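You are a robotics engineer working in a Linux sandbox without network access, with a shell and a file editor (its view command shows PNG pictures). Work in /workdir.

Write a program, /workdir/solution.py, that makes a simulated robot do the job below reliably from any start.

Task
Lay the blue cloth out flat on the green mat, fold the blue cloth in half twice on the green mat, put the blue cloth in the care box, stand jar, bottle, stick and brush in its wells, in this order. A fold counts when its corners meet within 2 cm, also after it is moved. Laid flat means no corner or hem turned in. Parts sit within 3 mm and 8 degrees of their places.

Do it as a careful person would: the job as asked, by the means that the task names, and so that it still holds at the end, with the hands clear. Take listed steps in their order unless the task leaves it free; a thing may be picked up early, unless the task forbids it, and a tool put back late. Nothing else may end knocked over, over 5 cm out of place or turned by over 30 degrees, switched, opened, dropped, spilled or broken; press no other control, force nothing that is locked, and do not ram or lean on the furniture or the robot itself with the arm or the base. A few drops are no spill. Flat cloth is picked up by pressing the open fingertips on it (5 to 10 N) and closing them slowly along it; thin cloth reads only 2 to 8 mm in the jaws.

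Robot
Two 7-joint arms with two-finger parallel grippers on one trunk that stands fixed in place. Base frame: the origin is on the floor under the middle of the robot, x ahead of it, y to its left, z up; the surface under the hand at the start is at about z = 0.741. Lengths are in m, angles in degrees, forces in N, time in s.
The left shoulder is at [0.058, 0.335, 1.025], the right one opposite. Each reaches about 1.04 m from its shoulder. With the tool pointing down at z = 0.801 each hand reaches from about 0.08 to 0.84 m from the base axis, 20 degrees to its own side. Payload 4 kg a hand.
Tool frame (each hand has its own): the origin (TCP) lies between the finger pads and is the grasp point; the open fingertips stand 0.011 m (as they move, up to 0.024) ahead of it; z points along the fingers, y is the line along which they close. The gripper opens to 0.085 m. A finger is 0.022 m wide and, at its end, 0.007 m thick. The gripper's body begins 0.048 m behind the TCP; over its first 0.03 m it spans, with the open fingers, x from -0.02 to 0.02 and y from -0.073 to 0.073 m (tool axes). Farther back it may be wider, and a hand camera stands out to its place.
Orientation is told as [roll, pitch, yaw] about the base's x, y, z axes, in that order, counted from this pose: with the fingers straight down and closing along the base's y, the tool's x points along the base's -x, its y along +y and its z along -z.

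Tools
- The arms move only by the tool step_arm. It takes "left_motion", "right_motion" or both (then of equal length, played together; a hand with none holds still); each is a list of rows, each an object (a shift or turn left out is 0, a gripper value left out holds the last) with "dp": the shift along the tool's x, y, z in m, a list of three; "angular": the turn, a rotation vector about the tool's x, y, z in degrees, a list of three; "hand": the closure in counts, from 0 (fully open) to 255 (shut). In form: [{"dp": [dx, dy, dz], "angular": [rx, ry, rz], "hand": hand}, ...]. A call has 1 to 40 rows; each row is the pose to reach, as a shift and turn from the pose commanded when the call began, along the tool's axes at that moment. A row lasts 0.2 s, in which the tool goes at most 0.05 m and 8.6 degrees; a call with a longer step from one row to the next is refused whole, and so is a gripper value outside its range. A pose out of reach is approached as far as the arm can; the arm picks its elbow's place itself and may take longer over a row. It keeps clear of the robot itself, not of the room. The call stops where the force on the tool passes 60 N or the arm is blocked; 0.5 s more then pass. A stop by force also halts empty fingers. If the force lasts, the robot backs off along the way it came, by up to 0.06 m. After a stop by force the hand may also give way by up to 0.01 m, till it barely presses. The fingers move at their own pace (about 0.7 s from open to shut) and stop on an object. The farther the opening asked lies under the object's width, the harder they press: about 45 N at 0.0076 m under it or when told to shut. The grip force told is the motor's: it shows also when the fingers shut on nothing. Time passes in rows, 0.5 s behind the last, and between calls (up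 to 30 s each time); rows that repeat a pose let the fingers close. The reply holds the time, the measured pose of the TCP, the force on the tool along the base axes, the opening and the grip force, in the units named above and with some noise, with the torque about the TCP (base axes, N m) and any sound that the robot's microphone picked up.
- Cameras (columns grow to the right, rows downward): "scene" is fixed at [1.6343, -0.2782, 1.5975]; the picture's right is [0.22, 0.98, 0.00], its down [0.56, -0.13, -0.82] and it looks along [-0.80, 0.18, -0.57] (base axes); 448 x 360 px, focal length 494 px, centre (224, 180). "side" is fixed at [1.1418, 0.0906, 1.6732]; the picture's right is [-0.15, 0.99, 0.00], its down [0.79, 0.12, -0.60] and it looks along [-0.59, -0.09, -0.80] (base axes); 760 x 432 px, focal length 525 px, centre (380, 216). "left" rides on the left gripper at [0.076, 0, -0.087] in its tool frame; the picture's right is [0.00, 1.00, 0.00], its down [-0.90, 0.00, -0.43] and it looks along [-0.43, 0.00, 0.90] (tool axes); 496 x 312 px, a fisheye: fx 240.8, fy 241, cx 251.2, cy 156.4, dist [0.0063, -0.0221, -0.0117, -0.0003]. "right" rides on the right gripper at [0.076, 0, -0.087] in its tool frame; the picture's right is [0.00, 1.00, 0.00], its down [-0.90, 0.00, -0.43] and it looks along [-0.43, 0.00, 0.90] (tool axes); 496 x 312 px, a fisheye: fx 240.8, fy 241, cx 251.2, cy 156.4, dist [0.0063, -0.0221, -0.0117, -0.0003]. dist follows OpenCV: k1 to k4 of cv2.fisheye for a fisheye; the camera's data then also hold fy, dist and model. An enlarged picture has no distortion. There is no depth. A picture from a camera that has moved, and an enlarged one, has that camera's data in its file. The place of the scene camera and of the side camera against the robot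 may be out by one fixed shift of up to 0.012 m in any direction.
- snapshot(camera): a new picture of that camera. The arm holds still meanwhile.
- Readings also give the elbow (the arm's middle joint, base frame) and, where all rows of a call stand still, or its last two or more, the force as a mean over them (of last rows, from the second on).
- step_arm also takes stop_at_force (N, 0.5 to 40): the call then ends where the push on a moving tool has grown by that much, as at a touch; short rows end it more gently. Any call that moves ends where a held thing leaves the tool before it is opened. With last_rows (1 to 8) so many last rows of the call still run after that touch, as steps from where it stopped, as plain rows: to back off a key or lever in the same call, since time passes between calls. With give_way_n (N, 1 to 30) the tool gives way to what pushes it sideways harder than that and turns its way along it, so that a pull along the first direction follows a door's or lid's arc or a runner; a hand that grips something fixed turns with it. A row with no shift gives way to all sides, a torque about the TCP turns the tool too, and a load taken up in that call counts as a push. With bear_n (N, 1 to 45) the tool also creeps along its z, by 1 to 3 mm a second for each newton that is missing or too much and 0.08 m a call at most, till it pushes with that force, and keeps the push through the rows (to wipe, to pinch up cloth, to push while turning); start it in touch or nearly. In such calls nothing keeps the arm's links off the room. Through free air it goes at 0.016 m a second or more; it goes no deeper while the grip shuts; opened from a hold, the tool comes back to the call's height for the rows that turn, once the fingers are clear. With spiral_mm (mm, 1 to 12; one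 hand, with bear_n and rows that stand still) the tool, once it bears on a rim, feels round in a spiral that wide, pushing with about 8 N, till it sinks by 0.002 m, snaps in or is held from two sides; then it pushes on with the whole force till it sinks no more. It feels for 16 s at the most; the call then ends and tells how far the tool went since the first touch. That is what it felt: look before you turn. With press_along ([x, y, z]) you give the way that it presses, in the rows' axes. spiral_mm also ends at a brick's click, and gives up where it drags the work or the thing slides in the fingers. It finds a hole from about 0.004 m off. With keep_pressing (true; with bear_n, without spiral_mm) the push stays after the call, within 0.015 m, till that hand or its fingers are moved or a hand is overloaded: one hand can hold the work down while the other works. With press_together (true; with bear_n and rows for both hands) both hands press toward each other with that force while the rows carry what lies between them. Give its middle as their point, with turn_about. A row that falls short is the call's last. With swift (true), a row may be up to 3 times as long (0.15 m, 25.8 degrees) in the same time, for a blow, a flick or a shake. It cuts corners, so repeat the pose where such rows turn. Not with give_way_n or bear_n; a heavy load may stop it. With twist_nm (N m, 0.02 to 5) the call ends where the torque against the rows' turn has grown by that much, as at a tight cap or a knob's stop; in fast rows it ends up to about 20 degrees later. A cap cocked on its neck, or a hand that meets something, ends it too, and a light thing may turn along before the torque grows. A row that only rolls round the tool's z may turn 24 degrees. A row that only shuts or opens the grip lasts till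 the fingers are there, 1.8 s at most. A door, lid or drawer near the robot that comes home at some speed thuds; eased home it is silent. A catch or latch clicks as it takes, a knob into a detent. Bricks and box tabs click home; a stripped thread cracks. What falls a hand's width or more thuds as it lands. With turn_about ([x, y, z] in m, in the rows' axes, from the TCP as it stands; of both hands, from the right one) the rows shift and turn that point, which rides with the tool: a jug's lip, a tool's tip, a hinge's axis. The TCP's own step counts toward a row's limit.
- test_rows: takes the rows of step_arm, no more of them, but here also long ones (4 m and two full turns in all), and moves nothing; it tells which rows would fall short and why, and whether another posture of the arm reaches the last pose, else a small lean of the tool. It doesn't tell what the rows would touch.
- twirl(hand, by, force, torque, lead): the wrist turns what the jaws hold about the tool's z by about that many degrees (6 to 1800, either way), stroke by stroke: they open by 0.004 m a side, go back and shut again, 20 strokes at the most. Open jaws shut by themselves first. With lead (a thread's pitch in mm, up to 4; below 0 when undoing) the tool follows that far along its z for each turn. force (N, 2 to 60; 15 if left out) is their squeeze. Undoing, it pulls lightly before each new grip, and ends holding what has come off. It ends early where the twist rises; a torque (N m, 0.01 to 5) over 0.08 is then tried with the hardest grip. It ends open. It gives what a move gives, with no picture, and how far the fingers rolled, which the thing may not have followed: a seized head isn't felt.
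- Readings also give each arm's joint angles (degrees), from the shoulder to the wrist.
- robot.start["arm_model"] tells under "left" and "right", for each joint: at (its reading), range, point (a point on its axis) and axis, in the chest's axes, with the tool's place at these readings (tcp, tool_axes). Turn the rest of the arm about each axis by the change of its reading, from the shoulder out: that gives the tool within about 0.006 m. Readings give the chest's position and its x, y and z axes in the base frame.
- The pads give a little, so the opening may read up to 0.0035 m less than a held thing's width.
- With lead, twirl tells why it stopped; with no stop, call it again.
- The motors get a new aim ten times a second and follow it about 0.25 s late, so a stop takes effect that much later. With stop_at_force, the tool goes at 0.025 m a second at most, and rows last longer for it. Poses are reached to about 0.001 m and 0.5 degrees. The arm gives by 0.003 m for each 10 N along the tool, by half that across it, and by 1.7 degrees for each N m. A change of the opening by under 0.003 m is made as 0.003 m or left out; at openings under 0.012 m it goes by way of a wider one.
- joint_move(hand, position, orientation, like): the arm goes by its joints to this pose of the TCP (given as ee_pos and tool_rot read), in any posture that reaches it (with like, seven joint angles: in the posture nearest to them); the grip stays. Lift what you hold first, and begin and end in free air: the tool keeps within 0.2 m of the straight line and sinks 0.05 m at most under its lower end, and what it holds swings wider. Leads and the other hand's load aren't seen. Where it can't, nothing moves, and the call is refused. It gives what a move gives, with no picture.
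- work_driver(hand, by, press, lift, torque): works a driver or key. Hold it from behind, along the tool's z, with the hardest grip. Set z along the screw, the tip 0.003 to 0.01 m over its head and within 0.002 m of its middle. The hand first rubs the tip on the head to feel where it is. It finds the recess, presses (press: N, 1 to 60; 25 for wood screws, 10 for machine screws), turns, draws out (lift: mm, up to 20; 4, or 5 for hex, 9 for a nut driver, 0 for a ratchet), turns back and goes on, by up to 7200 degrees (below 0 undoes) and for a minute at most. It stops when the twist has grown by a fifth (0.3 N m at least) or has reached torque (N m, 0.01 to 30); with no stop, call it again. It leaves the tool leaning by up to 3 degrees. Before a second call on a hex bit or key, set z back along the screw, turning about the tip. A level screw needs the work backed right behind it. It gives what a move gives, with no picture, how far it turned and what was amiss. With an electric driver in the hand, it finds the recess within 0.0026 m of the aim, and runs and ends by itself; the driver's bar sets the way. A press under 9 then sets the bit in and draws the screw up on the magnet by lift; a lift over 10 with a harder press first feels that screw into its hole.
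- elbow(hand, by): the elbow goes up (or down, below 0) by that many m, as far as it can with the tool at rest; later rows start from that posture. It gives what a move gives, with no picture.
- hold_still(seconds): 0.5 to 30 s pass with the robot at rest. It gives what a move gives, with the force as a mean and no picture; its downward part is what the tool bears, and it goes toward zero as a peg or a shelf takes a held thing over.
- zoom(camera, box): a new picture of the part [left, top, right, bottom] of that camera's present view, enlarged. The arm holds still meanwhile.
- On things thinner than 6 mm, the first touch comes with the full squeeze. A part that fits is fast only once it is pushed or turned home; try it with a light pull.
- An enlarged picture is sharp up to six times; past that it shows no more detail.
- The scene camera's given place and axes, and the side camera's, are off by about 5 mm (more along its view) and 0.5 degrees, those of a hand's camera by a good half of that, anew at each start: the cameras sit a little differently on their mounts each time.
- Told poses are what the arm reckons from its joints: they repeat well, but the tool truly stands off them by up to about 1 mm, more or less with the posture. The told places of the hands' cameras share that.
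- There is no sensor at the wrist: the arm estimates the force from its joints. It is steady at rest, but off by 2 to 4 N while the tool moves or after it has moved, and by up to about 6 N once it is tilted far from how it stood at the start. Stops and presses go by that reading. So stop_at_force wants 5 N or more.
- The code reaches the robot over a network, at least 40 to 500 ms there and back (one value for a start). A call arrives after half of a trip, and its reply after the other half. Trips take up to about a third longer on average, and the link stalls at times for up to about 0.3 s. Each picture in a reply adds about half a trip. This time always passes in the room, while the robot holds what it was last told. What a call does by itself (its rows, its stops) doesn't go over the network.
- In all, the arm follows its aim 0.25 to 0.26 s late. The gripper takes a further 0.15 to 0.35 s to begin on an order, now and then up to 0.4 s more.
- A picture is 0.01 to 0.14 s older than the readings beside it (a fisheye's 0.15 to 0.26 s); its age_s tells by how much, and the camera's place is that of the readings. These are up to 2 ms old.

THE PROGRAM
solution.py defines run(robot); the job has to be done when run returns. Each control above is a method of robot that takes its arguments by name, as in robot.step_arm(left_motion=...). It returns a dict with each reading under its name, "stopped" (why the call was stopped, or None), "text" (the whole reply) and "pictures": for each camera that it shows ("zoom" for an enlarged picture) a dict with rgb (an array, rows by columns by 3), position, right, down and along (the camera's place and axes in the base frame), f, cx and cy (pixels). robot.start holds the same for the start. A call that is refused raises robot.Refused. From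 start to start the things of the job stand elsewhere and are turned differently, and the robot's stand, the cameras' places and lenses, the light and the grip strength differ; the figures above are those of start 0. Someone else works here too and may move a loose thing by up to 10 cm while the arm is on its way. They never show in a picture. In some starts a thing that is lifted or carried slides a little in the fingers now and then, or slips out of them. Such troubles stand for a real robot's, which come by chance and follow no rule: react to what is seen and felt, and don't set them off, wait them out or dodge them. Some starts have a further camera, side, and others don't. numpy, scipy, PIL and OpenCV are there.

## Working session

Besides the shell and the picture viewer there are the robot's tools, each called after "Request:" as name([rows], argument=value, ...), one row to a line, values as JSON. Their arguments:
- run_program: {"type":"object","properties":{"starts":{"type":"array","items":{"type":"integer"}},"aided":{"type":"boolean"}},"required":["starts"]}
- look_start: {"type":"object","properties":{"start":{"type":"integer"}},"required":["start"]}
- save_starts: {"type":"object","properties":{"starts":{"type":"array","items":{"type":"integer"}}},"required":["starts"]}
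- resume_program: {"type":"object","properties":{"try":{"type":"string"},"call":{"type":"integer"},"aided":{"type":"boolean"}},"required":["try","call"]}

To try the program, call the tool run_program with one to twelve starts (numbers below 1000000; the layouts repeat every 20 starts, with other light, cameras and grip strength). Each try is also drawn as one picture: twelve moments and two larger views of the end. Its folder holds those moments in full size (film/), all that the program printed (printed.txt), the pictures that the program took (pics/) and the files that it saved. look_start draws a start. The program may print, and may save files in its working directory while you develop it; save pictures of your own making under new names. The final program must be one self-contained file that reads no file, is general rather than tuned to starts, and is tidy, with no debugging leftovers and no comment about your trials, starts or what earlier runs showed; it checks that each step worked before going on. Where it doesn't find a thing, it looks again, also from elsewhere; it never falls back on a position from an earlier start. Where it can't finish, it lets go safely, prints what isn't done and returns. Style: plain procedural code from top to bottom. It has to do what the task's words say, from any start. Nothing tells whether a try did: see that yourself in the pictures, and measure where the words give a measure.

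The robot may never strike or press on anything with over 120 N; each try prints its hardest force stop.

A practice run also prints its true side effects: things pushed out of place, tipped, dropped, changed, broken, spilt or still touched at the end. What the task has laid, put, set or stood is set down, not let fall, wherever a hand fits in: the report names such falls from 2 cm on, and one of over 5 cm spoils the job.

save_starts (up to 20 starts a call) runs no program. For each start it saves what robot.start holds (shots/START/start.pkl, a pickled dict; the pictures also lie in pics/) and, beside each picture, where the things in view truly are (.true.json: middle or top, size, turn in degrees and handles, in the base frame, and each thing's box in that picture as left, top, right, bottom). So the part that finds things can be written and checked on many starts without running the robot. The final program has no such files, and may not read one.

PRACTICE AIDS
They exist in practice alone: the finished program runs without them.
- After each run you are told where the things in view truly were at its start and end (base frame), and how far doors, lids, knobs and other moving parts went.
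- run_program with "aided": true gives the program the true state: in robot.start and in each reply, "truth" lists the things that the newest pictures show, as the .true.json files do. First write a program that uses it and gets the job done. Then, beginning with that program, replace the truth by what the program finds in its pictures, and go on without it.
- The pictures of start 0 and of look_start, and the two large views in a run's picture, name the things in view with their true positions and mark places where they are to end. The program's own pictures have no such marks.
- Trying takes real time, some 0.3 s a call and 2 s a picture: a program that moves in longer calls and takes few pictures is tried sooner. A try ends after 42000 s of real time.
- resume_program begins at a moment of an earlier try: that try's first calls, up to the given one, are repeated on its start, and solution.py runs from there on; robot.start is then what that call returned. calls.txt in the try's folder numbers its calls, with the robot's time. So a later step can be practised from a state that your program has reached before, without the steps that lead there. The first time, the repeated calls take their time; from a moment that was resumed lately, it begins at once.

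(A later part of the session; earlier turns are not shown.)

```bash
cd /workdir; cat src/a_base.py src/c_outline.py
```

```text
"""Spread a cloth on the mat, fold it twice, put it in the care box and stand four things in the box's wells.

A pose is [x, y, z, heading, lean x, lean y]: the place of the shut fingertips, the direction in which the
hand's camera stands out, and the way the fingers point off the vertical, in degrees.
"""
import cv2
import numpy as np
from scipy import ndimage
from scipy.optimize import least_squares
from scipy.spatial.transform import Rotation

LEFT, RIGHT = 'left', 'right'
HANDS = (LEFT, RIGHT)
SIGN = {LEFT: 1, RIGHT: -1}
DOWN = np.diag([-1.0, 1.0, -1.0])
FULL = 0.085                                # widest opening
TIP = 0.024                                 # shut fingertips ahead of the TCP
WRIST = 0.334                               # wrist behind the fingertips
NEAREST, FARTHEST = 0.31, 0.712             # wrist from the shoulder
UPPER_ARM, FOREARM = 0.42, 0.314
EASY = [0, 25, 0, 85, 0, 80, 0]             # joint angles far from all their ends
CAMERA = np.array([0.076, 0.0, -0.087])     # hand camera in the tool frame
SIGHT = np.array([-0.233, 0.0, 0.972])      # middle of the part of its view that the fingers leave free
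BULK = np.array([[0, 0, 0.005, 0.03], [0, 0.04, -0.05, 0.035], [0, -0.04, -0.05, 0.035], [*CAMERA, 0.035],
                 [0, 0, -0.12, 0.05], [0, 0, -0.2, 0.06], [0, 0, -0.31, 0.09]])     # balls that hold a hand

state = {}


class Trouble(Exception):
    """The job cannot go on."""


# ---------------------------------------------------------------- geometry

def unit(degrees):
    return np.array([np.cos(np.radians(degrees)), np.sin(np.radians(degrees))])


def angle(v):
    return np.degrees(np.arctan2(v[1], v[0]))


def wrap(degrees):
    return (degrees + 180) % 360 - 180


def norm(v):
    return np.linalg.norm(v, axis=-1)


def along(v):
    return v / max(norm(v), 1e-9)


def square_to(v):
    """The vector turned left by a right angle."""
    return np.array([-v[1], v[0]])


def above(xy, height=0.0):
    return np.array([xy[0], xy[1], state['table'] + height])


def shifted(q, *delta):
    return q + np.r_[delta, np.zeros(6 - len(delta))]


def tilt(lean):
    return Rotation.from_rotvec([lean[1], -lean[0], 0], degrees=True).as_matrix()


def frame(q):
    return tilt(q[4:]) @ Rotation.from_euler('z', q[3] + 180, degrees=True).as_matrix() @ DOWN


def backed(q, distance):
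    return shifted(q, *(-distance * frame(q)[:, 2]))


def other_than(hand):
    return LEFT if hand == RIGHT else RIGHT


def shoulder(hand):
    return state['chest'] + [0.058, 0.335 * SIGN[hand], 0]


def bearing(hand, p):
    return angle(np.asarray(p)[:2] - shoulder(hand)[:2])


def stretch(hand, q):
    return norm(backed(q, WRIST)[:3] - shoulder(hand))


def make_pose(hand, tip, heading, lean=(0, 0)):
    """The pose, with its heading counted the way the wrist can turn."""
    out = bearing(hand, tip)
    return np.array([*tip, out + wrap(heading - out), *lean], float)


def reaching(hand, tip, heading, lean=(0, 0)):
    """The pose, leaning toward or away from the shoulder as far as the arm's reach asks."""
    q = make_pose(hand, tip, heading, lean)
    out = unit(bearing(hand, tip))
    for _ in range(70):
        if within_reach(hand, q):
            break
        q[4:] += out if stretch(hand, q) >= FARTHEST else -out
    return q


def raised(hand, q, height):
    return np.r_[q[:2], q[2] + height, q[3], reaching(hand, q[:3] + [0, 0, height], q[3], q[4:])[4:]]


def within_reach(hand, q):
    """Whether the arm reaches the pose with its elbow well ahead of the shoulder."""
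    wrist = backed(q, WRIST)[:3] - shoulder(hand)
    far = norm(wrist)
    return NEAREST < far < FARTHEST and np.radians(10) < np.arccos(wrist[2] / far) - np.arccos(
        (UPPER_ARM ** 2 + far ** 2 - FOREARM ** 2) / (2 * UPPER_ARM * far))


def apart(poses):
    """Whether both hands can be at these poses at once."""
    if any(q is None for q in poses.values()):
        return False
    left, right = (backed(poses[hand], TIP)[:3] + BULK[:, :3] @ frame(poses[hand]).T for hand in HANDS)
    room = norm(left[:, None] - right) - BULK[:, 3] - BULK[:, 3:]
    return room.min() > 0.02 and abs(wrap(angle(left[0] - right[0]) - 90)) < 108


# ---------------------------------------------------------------- motion

def call(name, **arguments):
    reply = getattr(state['robot'], name)(**arguments)
    if 'left_ee_pos' in reply:
        state['now'] = reply
    return reply


def reading(hand, name):
    return state['now'][f'{hand}_{name}']


def tool(hand):
    axes = Rotation.from_euler('xyz', reading(hand, 'tool_rot'), degrees=True).as_matrix() @ DOWN
    return np.array(reading(hand, 'ee_pos'), float), axes


def pose(hand):
    tcp, axes = tool(hand)
    z = axes[:, 2]
    lean = along(z[:2]) * np.degrees(np.arctan2(norm(z[:2]), -z[2]))
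    rough = bearing(hand, tcp) - SIGN[hand] * (8 + reading(hand, 'joint angles')[6])
    heading = rough + wrap(angle(tilt(lean).T @ axes[:, 0]) - rough)
    return np.array([*(tcp + TIP * z), heading, *lean])


def counts(width):
    return int(np.clip(round(255 * (1 - width / FULL)), 0, 255))


def tips_ahead(width):
    """How far the fingertips stand ahead of the TCP at this opening."""
    return np.interp(width, [0, 0.03, 0.05, 0.07, FULL], [TIP, 0.0232, 0.0208, 0.0163, 0.011])


def step(paths, widths=None, **options):
    """One call of step_arm; paths and widths give each hand's poses and openings row by row."""
    for hand, path in paths.items():
        tcp, axes = tool(hand)
        rows = []
        for i, q in enumerate(path):
            turn = Rotation.from_matrix(axes.T @ frame(q)).as_rotvec(degrees=True)
            rows.append({'dp': (axes.T @ (backed(q, TIP)[:3] - tcp)).tolist(), 'angular': turn.tolist()})
            if widths and hand in widths:
                rows[-1]['hand'] = counts(widths[hand][i])
        options[hand + '_motion'] = rows
    return call('step_arm', **options)


def move(ways, speed=0.22, spin=40, grip=None, settle=0, **options):
    """Take the hands through their lists of poses together; tells whether they got to the end."""
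    ways = {hand: np.vstack([pose(hand), *way]) for hand, way in ways.items()}
    legs = [np.diff(way, axis=0) for way in ways.values()]
    times = np.max([np.maximum(norm(leg[:, :3]) / speed, norm(leg[:, 3:]) / spin) for leg in legs], axis=0)
    marks = np.r_[0, np.cumsum(np.maximum(times, 1e-3))]
    count = int(np.ceil(marks[-1] / 0.2)) + 1
    pace = np.ones(count)
    pace[[0, -1]] = 0.5
    clock = np.r_[np.cumsum(pace) / pace.sum(), np.ones(settle)] * marks[-1]
    paths = {hand: np.array([np.interp(clock, marks, column) for column in way.T]).T for hand, way in ways.items()}
    if speed > 0.22 or spin > 40:
        options['swift'] = True
    for done in range(0, len(clock), 40):
        part = {hand: path[done:done + 40] for hand, path in paths.items()}
        reply = step(part, {hand: [width] * 40 for hand, width in (grip or {}).items()}, **options)
        peek(reply)
        if reply['stopped'] and 'left the tool' in reply['stopped']:
            gaps = sum(norm((path - pose(hand)) * [1, 1, 1, 0.004, 0.004, 0.004]) for hand, path in part.items())
            rest = {hand: path[min(done + np.argmin(gaps) + 1, len(path) - 1):] for hand, path in paths.items()}
            return move(rest, speed, spin, grip, **options)
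        if reply['stopped'] or any('out of reach' in key for key in reply):
            return False
    return True


def go(hand, *way, grip=None, **options):
    return move({hand: way}, grip=None if grip is None else {hand: grip}, **options)


def swivel(hand):
    """How far the elbow has swung outward from its highest place."""
    line = along(backed(pose(hand), WRIST)[:3] - shoulder(hand))
    side, elbow = along(np.cross([0, 0, 1], line)), reading(hand, 'elbow') - shoulder(hand)
    return SIGN[hand] * angle([elbow @ np.cross(line, side), elbow @ side])


def raise_elbows(hands):
    """Turning a hand swings its elbow; keep both clear of each other, and the right one of the wall."""
    for hand in 2 * list(hands):
        if not -40 < swivel(hand) < (16 if hand == RIGHT else 40):
            call('elbow', hand=hand, by=0.3)


def unwind(hand):
    """Bring an arm that is stuck to its rest pose by way of its joints."""
    lift([hand], 0.08)
    tcp = backed(rest_pose(hand), TIP)[:3]
    peek('say', 'unwind', hand, reading(hand, 'joint angles'))
    try:
        call('joint_move', hand=hand, position=tcp.tolist(), orientation=[0, 0, 180], like=EASY)
    except state['robot'].Refused:
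        go(hand, raised(hand, shifted(pose(hand), 0, 0.1 * SIGN[hand]), 0.05))


def travel(goals, grip=None, settle=0, height=0.16):
    """Brisk move of empty hands through free air, at least so high above the table on the way."""
    if RIGHT in goals and goals[RIGHT][1] < state['mat'][1] - 0.22 and goals[RIGHT][3] > pose(RIGHT)[3] + 35:
        travel({**goals, RIGHT: reaching(RIGHT, above(state['mat'] - 0.12, 0.18), goals[RIGHT][3])}, grip)
    for attempt in range(2):
        for hand in goals:
            if attempt or abs(reading(hand, 'joint angles')[0]) > 130:
                unwind(hand)
        raise_elbows(goals)
        ways = {}
        for hand, goal in goals.items():
            start = pose(hand)
            far = norm(goal[:2] - start[:2]) > 0.03 or abs(goal[3] - start[3]) > 15
            lifts = [max(0, state['table'] + height - q[2]) if far else 0 for q in (start, goal)]
            ways[hand] = [raised(hand, start, lifts[0]), raised(hand, goal, lifts[1]), goal]
        if move(ways, speed=0.33, spin=80, grip=grip, settle=settle):
            return True
    return False


def lift(hands, height, speed=0.12, **options):
    return move({hand: [raised(hand, pose(hand), height)] for hand in hands}, speed=speed, **options)


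def set_grip(hands, width):
    step({hand: [pose(hand)] for hand in hands}, {hand: [width] for hand in hands})


def rest_pose(hand):
    """Beside the work and above everything on the table."""
    if hand == LEFT:
        return reaching(LEFT, above([0.48, 0.42], 0.26), 0)
    return reaching(RIGHT, above([0.48, state['mat'][1] - 0.38], 0.26), np.clip(pose(RIGHT)[3], -90, 0))


def holding(hand):
    """Whether the fingers are shut on cloth."""
    return 0.0006 < reading(hand, 'grip_width') < 0.012


# ---------------------------------------------------------------- cameras

def project(pic, points):
    d = np.asarray(points, float) - pic['position']
    x, y, z = d @ pic['right'], d @ pic['down'], d @ pic['along']
    if pic.get('model') == 'fisheye':
        r = np.hypot(x, y) + 1e-12
        theta = np.arctan2(r, z)
        scale = np.where(theta < 1.2, theta * np.polyval([*pic['dist'][::-1], 1], theta ** 2), 1e3) / r
    else:
        scale = 1 / np.maximum(z, 1e-4)
    return np.stack([pic['cx'] + pic['f'] * x * scale, pic['cy'] + pic.get('fy', pic['f']) * y * scale], -1)


def colours(pic, points):
    """The colours in which a two-dimensional array of points shows; black outside the picture."""
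    uv = project(pic, points).astype(np.float32)
    return cv2.remap(pic['rgb'], uv[..., 0], uv[..., 1], cv2.INTER_LINEAR).astype(np.float32)


def grid(centre, half, pitch):
    """Square array of places round a centre; rows run along x and columns along y."""
    ticks = np.arange(-round(half / pitch), round(half / pitch) + 1) * pitch
    return np.stack(np.meshgrid(centre[0] + ticks, centre[1] + ticks, indexing='ij'), -1)


def plan(pic, places, height=0.0):
    """The picture as it falls on the level plane so high above the table."""
    return colours(pic, np.dstack([places, np.full(places.shape[:2], state['table'] + height)]))


def corrected(pic, error):
    """A hand camera's picture with the error of its mount (shift and turn, in tool axes) taken out."""
    axes = pic['axes']
    turn = Rotation.from_rotvec(axes @ error[3:]).as_matrix()
    return {**pic, 'position': pic['position'] + axes @ error[:3],
            **{name: turn @ pic[name] for name in ('right', 'down', 'along')}}


def without_fingers(pic, tcp, width):
    """The picture with the hand's own fingers blacked out."""
    rgb, end = pic['rgb'].copy(), tips_ahead(width) + 0.001
    for side in (-1, 1):
        points = [[x * half, side * y, z] for x in (-1, 1) for half, y, z in (
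            (0.012, width / 2 - 0.001, end), (0.012, width / 2 + 0.009, end), (0.015, width / 2 + 0.022, end - 0.04),
            (0.02, width / 4, -0.06), (0.02, 0.075, -0.06))]
        corners = project(pic, tcp + points @ pic['axes'].T)
        cv2.fillConvexPoly(rgb, cv2.convexHull(corners.astype(np.int32)), (0, 0, 0))
    return {**pic, 'rgb': rgb}


def hand_picture(hand, pic):
    """A hand camera's picture with its colours balanced, overexposed blue restored and its place corrected."""
    tcp, axes = tool(hand)
    rgb = (pic['rgb'] * state['balance'][hand]).astype(np.float32)
    clipped = (pic['rgb'][..., 2] > 245) & (pic['rgb'][..., 0] < 240)
    rgb[clipped, 2] = np.maximum(rgb[clipped, 2], 1.25 * rgb[clipped, 1])
    pic = corrected({**pic, 'axes': axes, 'rgb': rgb}, state['mount'][hand])
    return without_fingers(pic, tcp, reading(hand, 'grip_width'))


def snapshot(camera):
    pic = call('snapshot', camera=camera)['pictures'][camera]
    return hand_picture(camera, pic) if camera in HANDS else pic


def close_up(hand, target, radius):
    """Enlarged picture from a hand's camera of the ball round the target."""
    tcp, axes = tool(hand)
    lens = {**state['lens'][hand], 'position': tcp + axes @ CAMERA, 'right': axes @ [0, 1, 0],
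            'down': axes @ [-0.902, 0, -0.431], 'along': axes @ [-0.431, 0, 0.902]}
    rows, columns = lens['rgb'].shape[:2]
    half = min(lens['f'] * np.arctan(radius / norm(target - lens['position'])), rows / 2)
    u, v = np.clip(project(lens, target), half, [columns - half, rows - half])
    box = [int(u - half), int(v - half), int(u + half), int(v + half)]
    return hand_picture(hand, call('zoom', camera=hand, box=box)['pictures']['zoom'])


def look_pose(hand, target, distance, heading=None, slant=(0, 0)):
    """Pose from which the hand's camera looks down on the target, at no more slant than asked or needed."""
    out = bearing(hand, target)
    heading = out if heading is None else heading
    q = make_pose(hand, target, heading, 13.5 * unit(heading) + slant)
    for _ in range(50):
        q[:3] = target - frame(q) @ (CAMERA + SIGHT * distance - [0, 0, TIP])
        if within_reach(hand, q):
            break
        q[4:] += unit(out) if stretch(hand, q) >= FARTHEST else -unit(out)
    return q


def green(rgb):
    r, g, b = np.moveaxis(rgb + 1, -1, 0)
    return (g > 1.15 * r) & (g > 1.06 * b) & (g > 25)


def blue(rgb):
    r, g, b = np.moveaxis(cv2.GaussianBlur(rgb, (0, 0), 0.8) + 1, -1, 0)
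    return (b > 1.25 * r) & (b > 1.03 * g) & (b > 45)


def largest(mask):
    labels, count = ndimage.label(ndimage.binary_opening(mask, iterations=2))
    if count == 0:
        return labels > 0
    return ndimage.binary_fill_holes(labels == 1 + np.argmax(np.bincount(labels.ravel())[1:]))


# ---------------------------------------------------------------- seeing the cloth

PITCH = 0.0015          # of the cloth's plan views
SPACING = 0.004         # of the points on its outline
HEM = 0.31              # rough length of a hem


def cloth_in(pic, centre, half=0.36):
    """The cloth's middle, area and outline (counterclockwise) in a picture, and whether all of it shows."""
    places = grid(centre, half, PITCH)
    view = plan(pic, places)
    mask = largest(blue(view))
    if mask.sum() * PITCH ** 2 < 0.004:
        return None
    border = max(cv2.findContours(mask.astype(np.uint8), cv2.RETR_EXTERNAL, cv2.CHAIN_APPROX_NONE)[0], key=len)[:, 0]
    line = ndimage.gaussian_filter1d(places[border[:, 1], border[:, 0]], 1.2, axis=0, mode='wrap')
    if np.sum(line[:, 0] * np.roll(line[:, 1], -1) - line[:, 1] * np.roll(line[:, 0], -1)) < 0:
        line = line[::-1]
    line = np.vstack([line, line[:1]])
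    run = np.r_[0, np.cumsum(norm(np.diff(line, axis=0)))]
    marks = np.linspace(0, run[-1], int(run[-1] / SPACING), endpoint=False)
    seen = ndimage.binary_erosion(view.sum(-1) > 0, iterations=4)
    return {'middle': places[mask].mean(0), 'area': mask.sum() * PITCH ** 2, 'whole': not (mask & ~seen).any(),
            'outline': np.stack([np.interp(marks, run, line[:, k]) for k in (0, 1)], 1), 'pic': pic,
            'depth': ndimage.distance_transform_edt(mask) * PITCH, 'origin': places[0, 0]}


def inside(cloth, points):
    """How far these points lie inside the cloth's outline."""
    cells = (np.asarray(points) - cloth['origin']) / PITCH
    return ndimage.map_coordinates(cloth['depth'], np.moveaxis(cells, -1, 0), order=1)


def turning(outline, reach):
    """The angle by which the outline turns left at each point, judged from so many points on either side."""
    return wrap(angle((np.roll(outline, -reach, 0) - outline).T) - angle((outline - np.roll(outline, reach, 0)).T))


def sharpest(turn, least):
    """The points at which an outline turns most, and by at least so much."""
    return np.nonzero((turn > least) & (turn == ndimage.maximum_filter1d(turn, 11, mode='wrap')))[0]


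def hems(cloth):
    """Stretches of the outline that may be a hem between two corners, the likeliest first."""
    outline = cloth['outline']
    count = len(outline)
    turn = turning(outline, 5)
    inward = unit(angle((np.roll(outline, -5, 0) - np.roll(outline, 5, 0)).T) + 90).T
    thin = inside(cloth, outline + 0.05 * inward) < 0.03
    notches = sharpest(-turn, 15)
    corners = {i: min(turn[i], 85, 190 - turn[i]) / 85 for i in sharpest(turn, 35)}
    starts = {**{(i + 4) % count: 0.4 for i in notches}, **corners}
    ends = {**{(i - 4) % count: 0.4 for i in notches}, **corners}
    found = []
    for i, first in starts.items():
        for j, last in ends.items():
            between = np.arange(i, i + (j - i) % count + 1) % count
            length = len(between) * SPACING
            if 0.12 < length < 0.46 and norm(outline[i] - outline[j]) > 0.1:
                bends = turn[between[7:-7]]
                flaws = max(bends.max() - 30, 0) / 130 + max(-bends.min() - 12, 0) / 45 + 2 * thin[between[7:-7]].mean()
                misfit = max((HEM - 0.02 - length) / 0.12, (length - HEM - 0.02) / 0.05, 0)
                found.append((first + last - flaws - misfit + 3 * min(length - HEM, 0), outline[between]))
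    return sorted(found, key=lambda hem: -hem[0])


def quadrangle(cloth):
    """Corners (counterclockwise) of the four straight lines that fit the outline."""
    outline = cloth['outline']
    middle, sides, turn = cv2.minAreaRect(outline.astype(np.float32))
    lines = []
    for k in range(4):
        out = unit(turn + 90 * k)
        u, v = (outline - middle) @ square_to(out), (outline - middle) @ out
        part = np.abs(u) / sides[1 - k % 2] < 0.87 * v / sides[k % 2]
        weights = np.ones(part.sum())
        for _ in range(6):
            fit = np.polyfit(u[part], v[part], 1, w=weights)
            weights = 1 / np.hypot(v[part] - np.polyval(fit, u[part]), 0.002)
        normal = out - fit[0] * square_to(out)
        lines.append([*normal, fit[1] + normal @ middle])
    lines = np.array(lines)
    return np.array([np.linalg.solve(lines[[k - 1, k], :2], lines[[k - 1, k], 2]) for k in range(4)])


def missing(cloth):
    """How far the cloth stays from each corner of its quadrangle."""
    return norm(quadrangle(cloth)[:, None] - cloth['outline']).min(1)


def threads(cloth):
    """Lines across the cloth along its weave: how much shorter each is than on a flat square, and its two ends."""
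    corners, share = quadrangle(cloth), np.linspace(0, 1, 9)[:, None, None]
    ends = np.vstack([corners[[0, 3]] * (1 - share) + corners[[1, 2]] * share,
                      corners[[0, 1]] * (1 - share) + corners[[3, 2]] * share])
    ends = cloth['outline'][np.argmin(norm(ends[:, :, None] - cloth['outline']), -1)]
    lengths = norm(ends[:, 0] - ends[:, 1])
    return np.clip(np.percentile(lengths, 80), HEM, 1.05 * HEM) - lengths, ends


def lies_flat(cloth, tolerance):
    """Whether the cloth lies on the mat as a full square, with no corner or hem turned in."""
    return (cloth['area'] > 0.98 * HEM ** 2 and threads(cloth)[0].max() < tolerance and missing(cloth).max() < 0.011
            and np.abs(cloth['outline'] - state['mat']).max() < state['mat size'])


def damage(cloth, hem):
    """How far the corners at this hem's ends are out of true, once the cloth lies nearly open."""
    if cloth['area'] < 0.8 * HEM ** 2:
        return 0
    corners = quadrangle(cloth)
    faults = missing(cloth) + 0.001 * np.abs(turning(corners, 1) - 90)
    return sum(faults[np.argmin(norm(corners - end))] for end in hem[[0, -1]])


def look_at_cloth(hand=None, radius=0.25):
    """Look down on the cloth, from wherever it takes to see all of it. With a hand given, the other stays put."""
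    best = None
    for attempt in range(4):
        centre = state['cloth']
        eye = hand or (LEFT if centre[1] > 0.08 else RIGHT)
        view = look_pose(eye, above(centre), min(radius * 1.9 + 0.03 * attempt, 0.52))
        goals = {eye: view} if hand else {**{other: rest_pose(other) for other in HANDS}, eye: view}
        travel(goals, grip={other: FULL for other in goals}, settle=1)
        cloth = cloth_in(close_up(eye, above(centre), radius * (1 + 0.15 * attempt)), centre)
        if cloth and cloth['whole'] and norm(cloth['outline'] - centre).max() < 1.25 * radius * (1 + 0.15 * attempt):
            state['cloth'] = cloth['middle']
            return cloth
        best = cloth or best
        cloth = cloth_in(snapshot(eye), centre, 0.6) or cloth_in(snapshot('scene'), state['mat'], 0.6)
        if cloth:
            state['cloth'] = cloth['middle']
    if best is None:
        raise Trouble('the cloth was not found')
    return best


def pleat_on(cloth, tip, out):
    """How far behind this point of a hem the picture shows the inner edge of a pleat."""
    depths = np.arange(0.008, 0.13, 0.001)
    strip = tip - depths[:, None, None] * out + np.linspace(-0.02, 0.02, 21)[:, None] * square_to(out)
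    shade = np.where(inside(cloth, strip) > 0.004, np.log(plan(cloth['pic'], strip).sum(-1) + 10), np.nan)
    steps = np.nan_to_num(np.diff(shade, axis=0)).mean(1)
    edges = np.abs(ndimage.gaussian_filter1d(steps, 2))
    return depths[np.nonzero(edges >= 0.6 * edges.max())[0][-1]]
```

```bash
cd /workdir; python3 dev/plans.py 38 20,22,23,25,27,32,34,31 look_at_cloth 0.2 8; cat src/b_survey.py src/h_box.py src/i_things.py; cat dev/u6.py dev/u10.py dev/mk.sh
```

```text
# ---------------------------------------------------------------- the mat and the cameras' mounts

MAT_GREEN = np.array([86, 124, 99])         # the hand cameras' colours are scaled to show the mat so


def begin(robot):
    state.update(robot=robot, now=robot.start, table=0.741, chest=np.array(robot.start['chest position']),
                 lens={hand: robot.start['pictures'][hand] for hand in HANDS},
                 mount={hand: np.zeros(6) for hand in HANDS}, balance={hand: 1 for hand in HANDS},
                 mat=np.zeros(2), things={}, done=[])


def find_mat(pics):
    """Middle, turn and half side of the mat, from whatever the pictures show of it."""
    places = grid([0.6, 0], 0.7, 0.004)
    mask = largest(np.any([green(plan(pic, places)) for pic in pics], axis=0))
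    if mask.sum() * 0.004 ** 2 < 0.08:
        return None
    middle, sides, turn = cv2.minAreaRect(places[mask].astype(np.float32))
    return np.array([*middle, (turn + 45) % 90 - 45, np.mean(sides) / 2])


def mat_edges(pic, mat, margin):
    """Rays to the points where the picture shows the mat's green next to bare wood, and the side of each."""
    rays, sides = [], []
    offsets = np.linspace(-margin, margin, 49)
    for side in (-1, 0, 1):
        out = unit(mat[2] + 90 * side)
        line = mat[:2] + out * mat[3] + np.outer(np.linspace(-0.93, 0.93, 60) * mat[3], square_to(out))
        strips = plan(pic, line[:, None] + offsets[:, None] * out)
        inner, outer = strips[:, :8].mean(1), strips[:, -8:].mean(1)
        step_colour = inner - outer
        share = np.einsum('ijk,ik->ij', strips - outer[:, None], step_colour) / (norm(step_colour) ** 2 + 1)[:, None]
        good = green(inner) & (outer[:, 0] > 1.1 * outer[:, 1]) & (outer[:, 1] > outer[:, 2]) & (outer[:, 0] > 50)
        good &= np.abs(np.diff(ndimage.uniform_filter1d(share, 5, axis=1), axis=1)).sum(1) < 1.6
        edge = line + np.outer((np.clip(share, 0, 1).mean(1) * 2 - 1) * margin, out)
        rays += [above(p) - pic['position'] for p in edge[good]]
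        sides += [side] * int(good.sum())
    return np.reshape(rays, (-1, 3)), np.array(sides, int)


def fit_mounts(views, mat):
    """Find the mat and the errors of the hand cameras' mounts that make all views of its edges agree."""
    spread = np.r_[[0.003] * 3, [0.006] * 3]
    x = np.r_[mat, state['table'], np.zeros(12)]
    for margin in (0.02, 0.01):
        seen = []
        for hand, pic in views:
            error = x[5:11] if hand == LEFT else x[11:]
            rays, sides = mat_edges(corrected(pic, error), x[:4], margin)
            seen.append((hand, pic, Rotation.from_rotvec(-pic['axes'] @ error[3:]).apply(rays), sides))

        def misfit(x):
            parts = [(x[5:] / np.tile(spread, 2)), [(x[4] - state['table']) / 0.002]]
            for hand, pic, rays, sides in seen:
                error = x[5:11] if hand == LEFT else x[11:]
                eye = pic['position'] + pic['axes'] @ error[:3]
                rays = Rotation.from_rotvec(pic['axes'] @ error[3:]).apply(rays)
                points = eye[:2] + rays[:, :2] * ((x[4] - eye[2]) / rays[:, 2:])
                off = np.sum((points - x[:2]) * unit(x[2] + 90 * sides).T, 1) - x[3]
                parts.append(0.6 * np.arcsinh(off / (0.0004 + 0.002 * norm(rays))))
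            return np.concatenate(parts)

        if sum(len(sides) for *_, sides in seen) < 150:
            return None
        x = least_squares(misfit, x, x_scale=np.r_[0.003, 0.003, 0.3, 0.003, 0.003, spread, spread]).x
    return x


def survey_mat():
    """Find the mat, then look at it from three sides with each hand to learn how their cameras sit."""
    pics = list(state['now']['pictures'].values())
    mat = find_mat([state['now']['pictures']['scene']])
    if mat is None:
        travel({hand: rest_pose(hand) for hand in HANDS}, settle=1)
        mat = find_mat(pics + [snapshot(camera) for camera in ('scene', *HANDS)])
    if mat is None:
        raise Trouble('the mat was not found')
    state['mat'], views = mat[:2], []
    for heading, ahead, aside, height in ((-90, -0.06, 0.17, 0.28), (0, -0.17, 0.2, 0.13), (90, -0.04, 0.17, 0.3)):
        travel({hand: reaching(hand, above(mat[:2] + [ahead, aside * SIGN[hand]], height), heading * SIGN[hand])
                for hand in HANDS}, settle=2, height=0.13)
        views += [(hand, snapshot(hand)) for hand in HANDS]
    mat = find_mat([pic for _, pic in views])
    fit = None if mat is None else fit_mounts(views, mat)
    if fit is None:
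        raise Trouble("the mat's edges were not seen")
    state.update({'mat': fit[:2], 'mat size': fit[3], 'table': fit[4], 'mount': {LEFT: fit[5:11], RIGHT: fit[11:]}})

    for hand in HANDS:
        seen = np.vstack([pic['rgb'][green(pic['rgb'])] for camera, pic in views if camera == hand])
        state['balance'][hand] = MAT_GREEN / np.median(seen, axis=0)

# ---------------------------------------------------------------- the box

def look_round(hint, attempt):
    """Picture of a part of the table, and its middle: first the one round the hint, then others, then all askew."""
    patches = [state['mat'] + [ahead, aside] for ahead in (-0.04, 0.2) for aside in (-0.33, 0, 0.33)]
    patch = sorted(patches, key=lambda place: norm(place - hint))[attempt % len(patches)]
    hand, other = HANDS if patch[1] > state['mat'][1] - 0.1 else HANDS[::-1]
    heading = bearing(hand, patch) + SIGN[hand] * 50 * (attempt // len(patches))
    travel({hand: look_pose(hand, above(patch), 0.42, heading), other: rest_pose(other)}, settle=1)
    return close_up(hand, above(patch), 0.27), patch


def note_wells(pic, centre, half):
    """Take down where the picture shows the wells, if it shows their whole row."""
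    wells = {name: find_well(pic, name, centre, half) for name in WELLS}
    if any(place is None for place in wells.values()):
        return False
    gaps = np.diff(list(wells.values()), axis=0)
    if np.abs(norm(gaps) - 0.05).max() > 0.015 or norm(gaps.sum(0)) < 0.99 * norm(gaps).sum():
        return False
    state['wells'] = wells
    return True


def compartment():
    """The middle of the cloth's compartment, and the direction in which it lies from the wells."""
    first, last = state['wells']['jar'], state['wells']['brush']
    row = along(first - last)
    return (first + last) / 2 + 0.006 * row - 0.14 * square_to(row), -square_to(row)


def ground(place):
    """Height of what a thing would rest on at this place: the table, the wells' block or the stowed cloth."""
    middle, out = compartment()
    ahead, aside = (place - middle) @ out, (place - middle) @ square_to(out)
    if abs(aside) > 0.107 or not -0.18 < ahead < 0.107:
        return 0.0
    return WELL_TOP if ahead < -0.103 else BOX_FLOOR + 0.008


def refine_mount(views):
    """Correct the right camera's mount and the table's height till the wells of all these views coincide."""
    seen = []
    for pic in views:
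        for k, (name, place) in enumerate(state['wells'].items()):
            place = find_well(pic, name, place, 0.03)
            if place is not None:
                place = centred(pic, place, WELLS[name], WELL_TOP)
                seen.append((pic, k, WELLS[name], rim_rays(pic, place, WELLS[name], WELL_TOP)))
    if len(seen) < 9:
        return False
    spread = np.r_[[0.002] * 3, [0.004] * 3, 0.002, 0.0003]

    def misfit(x):
        parts = [x[:8] / spread]
        for pic, k, radius, rays in seen:
            rays = Rotation.from_rotvec(pic['axes'] @ x[3:6]).apply(rays)
            points = fall_on(pic['position'] + pic['axes'] @ x[:3], rays, state['table'] + WELL_TOP + x[6])
            parts.append(0.4 * np.arcsinh((norm(points - x[8 + 2 * k:10 + 2 * k]) - radius - x[7]) / 0.0002))
        return np.concatenate(parts)

    x = least_squares(misfit, np.r_[np.zeros(8), np.ravel(list(state['wells'].values()))], x_scale=0.001).x
    peek('say', 'refined', len(seen), x[:8], float(np.median(np.abs(misfit(x)))), x[8:] - np.tile(state['mat'], 4))
    state['mount'][RIGHT] = state['mount'][RIGHT] + x[:6]
    state['table'] += x[6]
    state['wells'] = dict(zip(WELLS, x[8:].reshape(-1, 2)))
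    return True


def survey_box():
    """Find the box and look at its wells from three sides."""
    for attempt in range(12):
        if note_wells(*look_round(state['mat'] - [0, 0.3], attempt), 0.25):
            middle, views = state['wells']['bottle'], []
            for heading in (90, 10, -70):
                travel({RIGHT: reaching(RIGHT, above(middle, 0.085), heading)}, grip={RIGHT: FULL}, settle=2, height=0.085)
                views.append(close_up(RIGHT, above(middle, WELL_TOP), 0.3))
            if any(note_wells(pic, middle, 0.2) for pic in views) and refine_mount(views):
                return
    raise Trouble('the box was not found')

# ---------------------------------------------------------------- standing the things in their wells

HOLD = 0.031            # fingertips above the foot of a standing thing
LEEWAY = 0.018          # opening beyond a thing's width
SLANT = 55              # lean of the hand that takes a lying thing to set it up
LOW = 0.016             # its fingertips from that thing's foot


def relay():
    """The place on the mat where things pass from hand to hand."""
    return on_mat([0.49, state['mat'][1] - 0.02], 0.15)


def note_things(pic, centre, half):
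    """Take down where the picture shows the things that are not in their wells yet; tells which it shows."""
    fits = {name: find_thing(pic, name, centre, half) for name in THINGS if name not in state['done']}
    found = {name: (place, turn) for name, (merit, place, turn) in fits.items()
             if (merit > 0.47 or merit > 0.38 and norm(state['things'].get(name, [place])[0] - place) < 0.015)
             and not any(other > merit and norm(there - place) < 0.02 for other, there, _ in fits.values())}
    peek('say', 'fits', *[(name, round(float(m), 2), turn, off_truth(name, p)) for name, (m, p, turn) in fits.items() if m > 0.3])
    state['things'].update(found)
    return found


def room(name, places, heading, extent):
    """The least gap between the other things and an oblong of this extent at any of these places."""
    axes = np.array([unit(heading), unit(heading + 90)])
    return min([norm(np.maximum(np.abs((there - np.atleast_2d(places)) @ axes.T) - extent, 0)).min()
                - (width_of(other) if turn is None else height_of(other)) / 2
                for other, (there, turn) in state['things'].items() if other != name] + [0.02])


def hold_pose(hand, name, place, heading, lean=0, foot=0.0):
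    """Pose that holds the thing standing at this place."""
    q = make_pose(hand, above(place, foot + HOLD + 0.012), heading, lean * unit(heading))
    return backed(q, tips_ahead(width_of(name)) - TIP - 0.012)


def roomy_pose(hand, name, place):
    """The hold on a standing thing that also reaches the relay place and leaves the fingers most room, if any."""
    best, choice = -np.inf, None
    for heading in bearing(hand, place) + np.arange(-90, 91, 10):
        leans = [lean for lean in sorted(range(-39, 40, 3), key=abs)
                 if all(within_reach(hand, hold_pose(hand, name, p, heading, lean)) for p in (place, relay()))]
        if leans:
            merit = room(name, place, heading, [0.014, (width_of(name) + LEEWAY) / 2 + 0.02])
            merit -= 0.0005 * abs(leans[0]) + 0.00002 * abs(heading - bearing(hand, place))
            if merit > best:
                best, choice = merit, hold_pose(hand, name, place, heading, leans[0], ground(place))
    return choice


def has(hand, name):
    return abs(reading(hand, 'grip_width') - width_of(name)) < 0.005


def take(hand, name, q):
    """Come down round the thing and shut the fingers on it; tells whether they have it."""
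    lying = state['things'][name][1] is not None
    go(hand, raised(hand, q, width_of(name) + 0.01 if lying else height_of(name) - HOLD + 0.01), speed=0.1)
    if not go(hand, q, speed=0.05, stop_at_force=8):
        if not lying or pose(hand)[2] > q[2] + 0.016:
            return False
        go(hand, shifted(pose(hand), 0, 0, 0.004), speed=0.05)
    set_grip([hand], 0)
    peek('say', 'take', hand, name, reading(hand, 'grip_width'), pose(hand)[2] - q[2], off_truth(name, q))
    return has(hand, name)


def release(hand, name):
    set_grip([hand], width_of(name) + 0.01)
    go(hand, backed(pose(hand), 0.065), speed=0.12)


def bring(hand, name, goal):
    """Carry the thing low to a pose, round the other things or else over them; tells whether it is still held."""
    start, lying = pose(hand), state['things'][name][1] is not None
    extent = [0.055, 0.055] if lying else [width_of(name) / 2, width_of(name) / 2 + 0.016]
    vias = [start[:2] + far * unit(way) for far in (0.002, 0.05, 0.1, 0.2) for way in range(0, 360, 15)]
    vias = [via for via in vias if on_table(via) and 0.005 < room(
        name, np.vstack([np.linspace(start[:2], via, 20), np.linspace(via, goal[:2], 40)]), start[3], extent)]
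    via = min(vias, key=lambda via: norm(via - start[:2]) + norm(goal[:2] - via), default=start[:2])
    boxed = any(ground(place) for place in np.linspace(start[:2], via, 5)) or ground(goal[:2])
    up = shifted(start, 0, 0, (0.095 if not vias else BOX_WALL + 0.016 if boxed else 0.02) - ground(start[:2]))
    go(hand, up, np.r_[via, up[2:]], np.r_[goal[:2], max(goal[2], up[2]), goal[3:]], goal, speed=0.15, settle=1)
    return has(hand, name)


def set_down(hand, name, q):
    if bring(hand, name, shifted(q, 0, 0, 0.014)):
        go(hand, shifted(q, 0, 0, -0.002), speed=0.015, stop_at_force=6)


def pass_on(hand, name):
    """Stand the thing on the relay place."""
    q = pose(hand)
    set_down(hand, name, hold_pose(hand, name, relay(), q[3], q[4:] @ unit(q[3]), 0.001))


def turn_round(hand, name):
    """Lay the lying thing on the relay place, square to the right arm."""
    q, out = pose(hand), bearing(hand, relay())
    heading = out + wrap(2 * (bearing(RIGHT, relay()) + 90 - out)) / 2
    lean = (q[4:] @ unit(q[3])) * unit(heading)
    set_down(hand, name, make_pose(hand, above(relay(), 0.003 + 0.0002 * norm(lean)), heading, lean))


def set_upright(hand, name):
    """Swing the lying thing up by a right angle and stand it on the mat."""
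    q = pose(hand)
    end = np.r_[above(q, LOW), q[3], (SLANT - 90) * unit(q[3])]
    go(hand, shifted(q, 0, 0, 0.025), shifted(end, 0, 0, 0.025), shifted(end, 0, 0, 0.012), speed=0.1)
    if has(hand, name):
        go(hand, shifted(end, 0, 0, -0.008), speed=0.012, stop_at_force=5)


def seat(name):
    """Feel the held thing down into its well; tells whether it went in."""
    q = hold_pose(RIGHT, name, state['wells'][name], pose(RIGHT)[3], foot=WELL_FLOOR)
    depth = WELL_TOP - WELL_FLOOR
    if not go(RIGHT, shifted(q, 0, 0, depth + 0.018), speed=0.1, settle=2):
        return False
    go(RIGHT, shifted(q, 0, 0, depth + 0.012), speed=0.03, settle=1)
    peek('say', 'aim', name, pose(RIGHT)[:2] - q[:2], off_truth(name, q), well_error(name))
    go(RIGHT, shifted(q, 0, 0, -0.002), speed=0.012, stop_at_force=6)
    peek('say', 'down', pose(RIGHT)[:3] - q[:3], reading(RIGHT, 'contact_force'))
    if has(RIGHT, name) and pose(RIGHT)[2] > q[2] + depth - 0.007:
        step({RIGHT: [pose(RIGHT)] * 2}, bear_n=8, spiral_mm=3)
        peek('say', 'spiral', pose(RIGHT)[:3] - q[:3], state['now']['stopped'])
    return has(RIGHT, name) and pose(RIGHT)[2] < q[2] + depth - 0.007


def look_at_well(name):
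    """From beside the well, take down where it is now; tells by how much it has moved, or None if it is not seen."""
    well = state['wells'][name]
    for radius, half in ((0.05, 0.03), (0.3, 0.15)):
        pic = close_up(RIGHT, above(well, WELL_TOP), radius)
        place = find_well(pic, name, well, half)
        if place is not None:
            shift = centred(pic, place, WELLS[name], WELL_TOP) - well
            state['wells'] = {other: there + shift for other, there in state['wells'].items()}
            state['things'].update({other: (state['wells'][other], None) for other in state['done']})
            peek('say', 'well', radius, shift)
            return norm(shift)
    return None


def put_in_well(hand, name):
    """Centre the held thing by a second, crosswise grip, bring it beside its well, look, and put it in."""
    out, height = compartment()[1], BOX_WALL + 0.016
    q = make_pose(hand, [*state['things'][name][0], pose(hand)[2]], angle(out) + 90)
    set_grip([hand], width_of(name) + 0.01)
    go(hand, q, spin=80, speed=0.1, settle=1)
    set_grip([hand], 0)
    if not has(hand, name):
        return
    raise_elbows([hand])
    beside = 0.065 * out - 0.01 * square_to(out)
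    for _ in range(3):
        if not bring(hand, name, hold_pose(hand, name, state['wells'][name] + beside, q[3], foot=height)):
            return
        moved = look_at_well(name)
        if moved is None:
            break
        if moved < 0.02:
            if seat(name) or not has(hand, name):
                return
            go(hand, *[hold_pose(hand, name, place, q[3], foot=height)
                       for place in (pose(hand), state['wells'][name] + beside)], speed=0.08)
            break
    pass_on(hand, name)


def in_well(name):
    """Whether the right hand, from over the well, sees the thing's top right above it."""
    well, (top, radius, _) = state['wells'][name], THINGS[name][-1]
    travel({RIGHT: hold_pose(RIGHT, name, well, pose(RIGHT)[3], foot=0.085)}, {RIGHT: 0.06}, settle=1, height=0.11)
    pic = close_up(RIGHT, above(well, 0.05), 0.06)
    place = centred(pic, well, radius, WELL_FLOOR + top)
    fill = band_maps(plan(pic, grid(well, 0.6 * radius, CELL), WELL_FLOOR + top), name)[len(THINGS[name])].mean()
    peek('say', 'in well', name, fill, place - well, off_truth(name, well))
    return fill > 0.5 and norm(place - well) < 0.005


def next_move(name):
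    """The hand that is to take the thing, its pose (None if it cannot reach) and what it is to do with it."""
    place, turn = state['things'][name]
    hand = RIGHT if place[1] < relay()[1] + 0.06 else LEFT
    if turn is None:
        q = hold_pose(RIGHT, name, place, 0, foot=ground(place))
        if room(name, place, 0, [0.05, 0.05]) > 0.01 and within_reach(RIGHT, shifted(q, 0, 0, 0.1)):
            return RIGHT, q, put_in_well
        return hand, roomy_pose(hand, name, place), pass_on
    foot, out = place - unit(turn) * height_of(name) / 2, bearing(hand, place)
    q = make_pose(RIGHT, above(foot + LOW * unit(turn), PAD), turn + 180, -SLANT * unit(turn))
    if norm(place - relay()) < 0.08 and abs(abs(q[3] - bearing(RIGHT, place)) - 90) < 25 and within_reach(RIGHT, q):
        return RIGHT, q, set_upright
    tip = above(foot + 0.026 * unit(turn), max(ground(place) - 0.006, 0.003))
    return hand, reaching(hand, tip, out + wrap(2 * (turn - out)) / 2), turn_round


def reach_over(name):
    """Bring an open hand over the thing, searching for it if need be; tells the next move, or None."""
    hint, searches = state['things'].get(name, [state['mat'] + [0, 0.3]])[0], 0
    for _ in range(20):
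        if name not in state['things']:
            note_things(*look_round(hint, searches), 0.25)
            searches += 1
            continue
        place, turn = state['things'][name]
        hand, q, action = next_move(name)
        if q is None:
            return None
        hover = raised(hand, q, 0.075) if turn is None else reaching(hand, above(place, 0.11), q[3])
        other = LEFT if hand == RIGHT else RIGHT
        opening = width_of(name) + LEEWAY + (0 if turn is None else 0.006)
        travel({hand: hover, other: rest_pose(other)}, grip={hand: opening}, settle=2, height=0.13)
        pic = close_up(hand, above(place, 0.03), 0.3)
        if name not in note_things(pic, place, 0.16):
            del state['things'][name]
            continue
        seen, lying = state['things'][name]
        if lying is None:
            top, radius, _ = THINGS[name][-1]
            seen = centred(pic, seen, radius, ground(seen) + top)
            state['things'][name] = seen, None
        if norm(seen - place) < 0.015 and (lying is None) == (turn is None) and abs(wrap((lying or 0) - (turn or 0))) < 15:
            raise_elbows([hand])
            return hand, shifted(q, *(seen - place)), action
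    return None


def stand_in_well(name):
    """Work the thing, wherever and however it lies, into the right hand and from there into its well."""
    for _ in range(14):
        found = reach_over(name)
        if found is None:
            break
        hand, q, action = found
        if take(hand, name, q):
            action(hand, name)
        release(hand, name)
        state['things'][name] = backed(pose(hand), -0.065)[:2], None
        if action == put_in_well and norm(pose(hand)[:2] - state['wells'][name]) < 0.08 and in_well(name):
            state['things'][name] = state['wells'][name], None
            state['done'].append(name)
            return
    raise Trouble(f'the {name} could not be stood in its well')
def guarded(f,*a):
    try: return f(*a)
    except Exception as e:
        import traceback; print(f.__name__,state['now']['time'],traceback.format_exc()[-250:] if not isinstance(e,Trouble) else e); raise SystemError
_bring=bring
def bring(hand,name,goal):
    d=DEV.get('drop')
    if d and d[0]==name and (d[1]=='box')==bool(ground(goal[:2])):
        DEV['drop']=None; start=pose(hand); q=start+d[2]*(goal-start); q[2]=max(goal[2],start[2]+0.02)
        if _bring(hand,name,q):
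            go(hand,shifted(q,0,0,0.003,0,*((52 if name=='jar' else 33)*d[3]*unit(q[3]))),speed=0.1)
            set_grip([hand],width_of(name)+0.02); lift([hand],0.07); go(hand,np.r_[pose(hand)[:4],0,0],grip=0); peek('say','DROPPED',off_truth(name,q))
        return False
    return _bring(hand,name,goal)
_travel=travel
def travel(*a,**k):
    if state['now']['time']>DEV.get('limit',1e9): raise Trouble('time limit')
    return _travel(*a,**k)
PLAN={0:(('bottle','brush'),('bottle','mat',0.15,1)),1:(('bottle','stick'),('stick','box',0.95,1)),2:(('jar','brush'),('brush','mat',0.7,1)),3:(('jar','bottle'),('jar','mat',0.8,1)),
 5:(('bottle','stick'),('bottle','box',0.3,1)),6:(('stick','brush'),('brush','box',0.9,1)),8:(('jar','stick'),('stick','box',0.2,-1)),10:(('jar','stick'),('stick','mat',0.5,1)),
 13:(('jar','brush'),('brush','mat',0.1,-1)),14:(('jar','bottle'),('bottle','box',0.9,1)),15:(('jar','bottle','stick','brush'),None),19:(('jar','bottle','stick','brush'),None)}
def run(robot):
    begin(Logged(robot)); names,DEV['drop']=PLAN[which()]; DEV['limit']=230
    try:
        guarded(survey_mat); guarded(survey_box)
        for name in names: guarded(stand_in_well,name)
    except SystemError: pass
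    print(state['done'],'wall',DEV['wall'])
def guarded(f,*a):
    try: f(*a); return True
    except Exception as e:
        import traceback; print(f.__name__,state['now']['time'],traceback.format_exc()[-250:] if not isinstance(e,Trouble) else e); return None
class Timed(Logged):
    def __getattr__(s,name):
        if state['now']['time']>DEV['limit'] and DEV.get('who','').count('spread'): raise Trouble('time')
        return Logged.__getattr__(s,name)
def run(robot):
    begin(Timed(robot)); k=which(); DEV.update(limit=230,passes=8,back=(0.015,0.013)[k%2],rear=(0.035,0.028)[k//2%2],spread=0.012)
    survey_mat(); survey_box()
    state['cloth']=cloth_in(state['robot'].start['pictures']['scene'],state['mat'],0.6)['middle']
    print(guarded(put_cloth_away), DEV['wall'])
#!/bin/bash
# dev/mk.sh devfile : practice build
cd /workdir; cat src/*.py dev/wrap.py $1 > solution.py; python3 -m py_compile solution.py && wc -l solution.py; date
```

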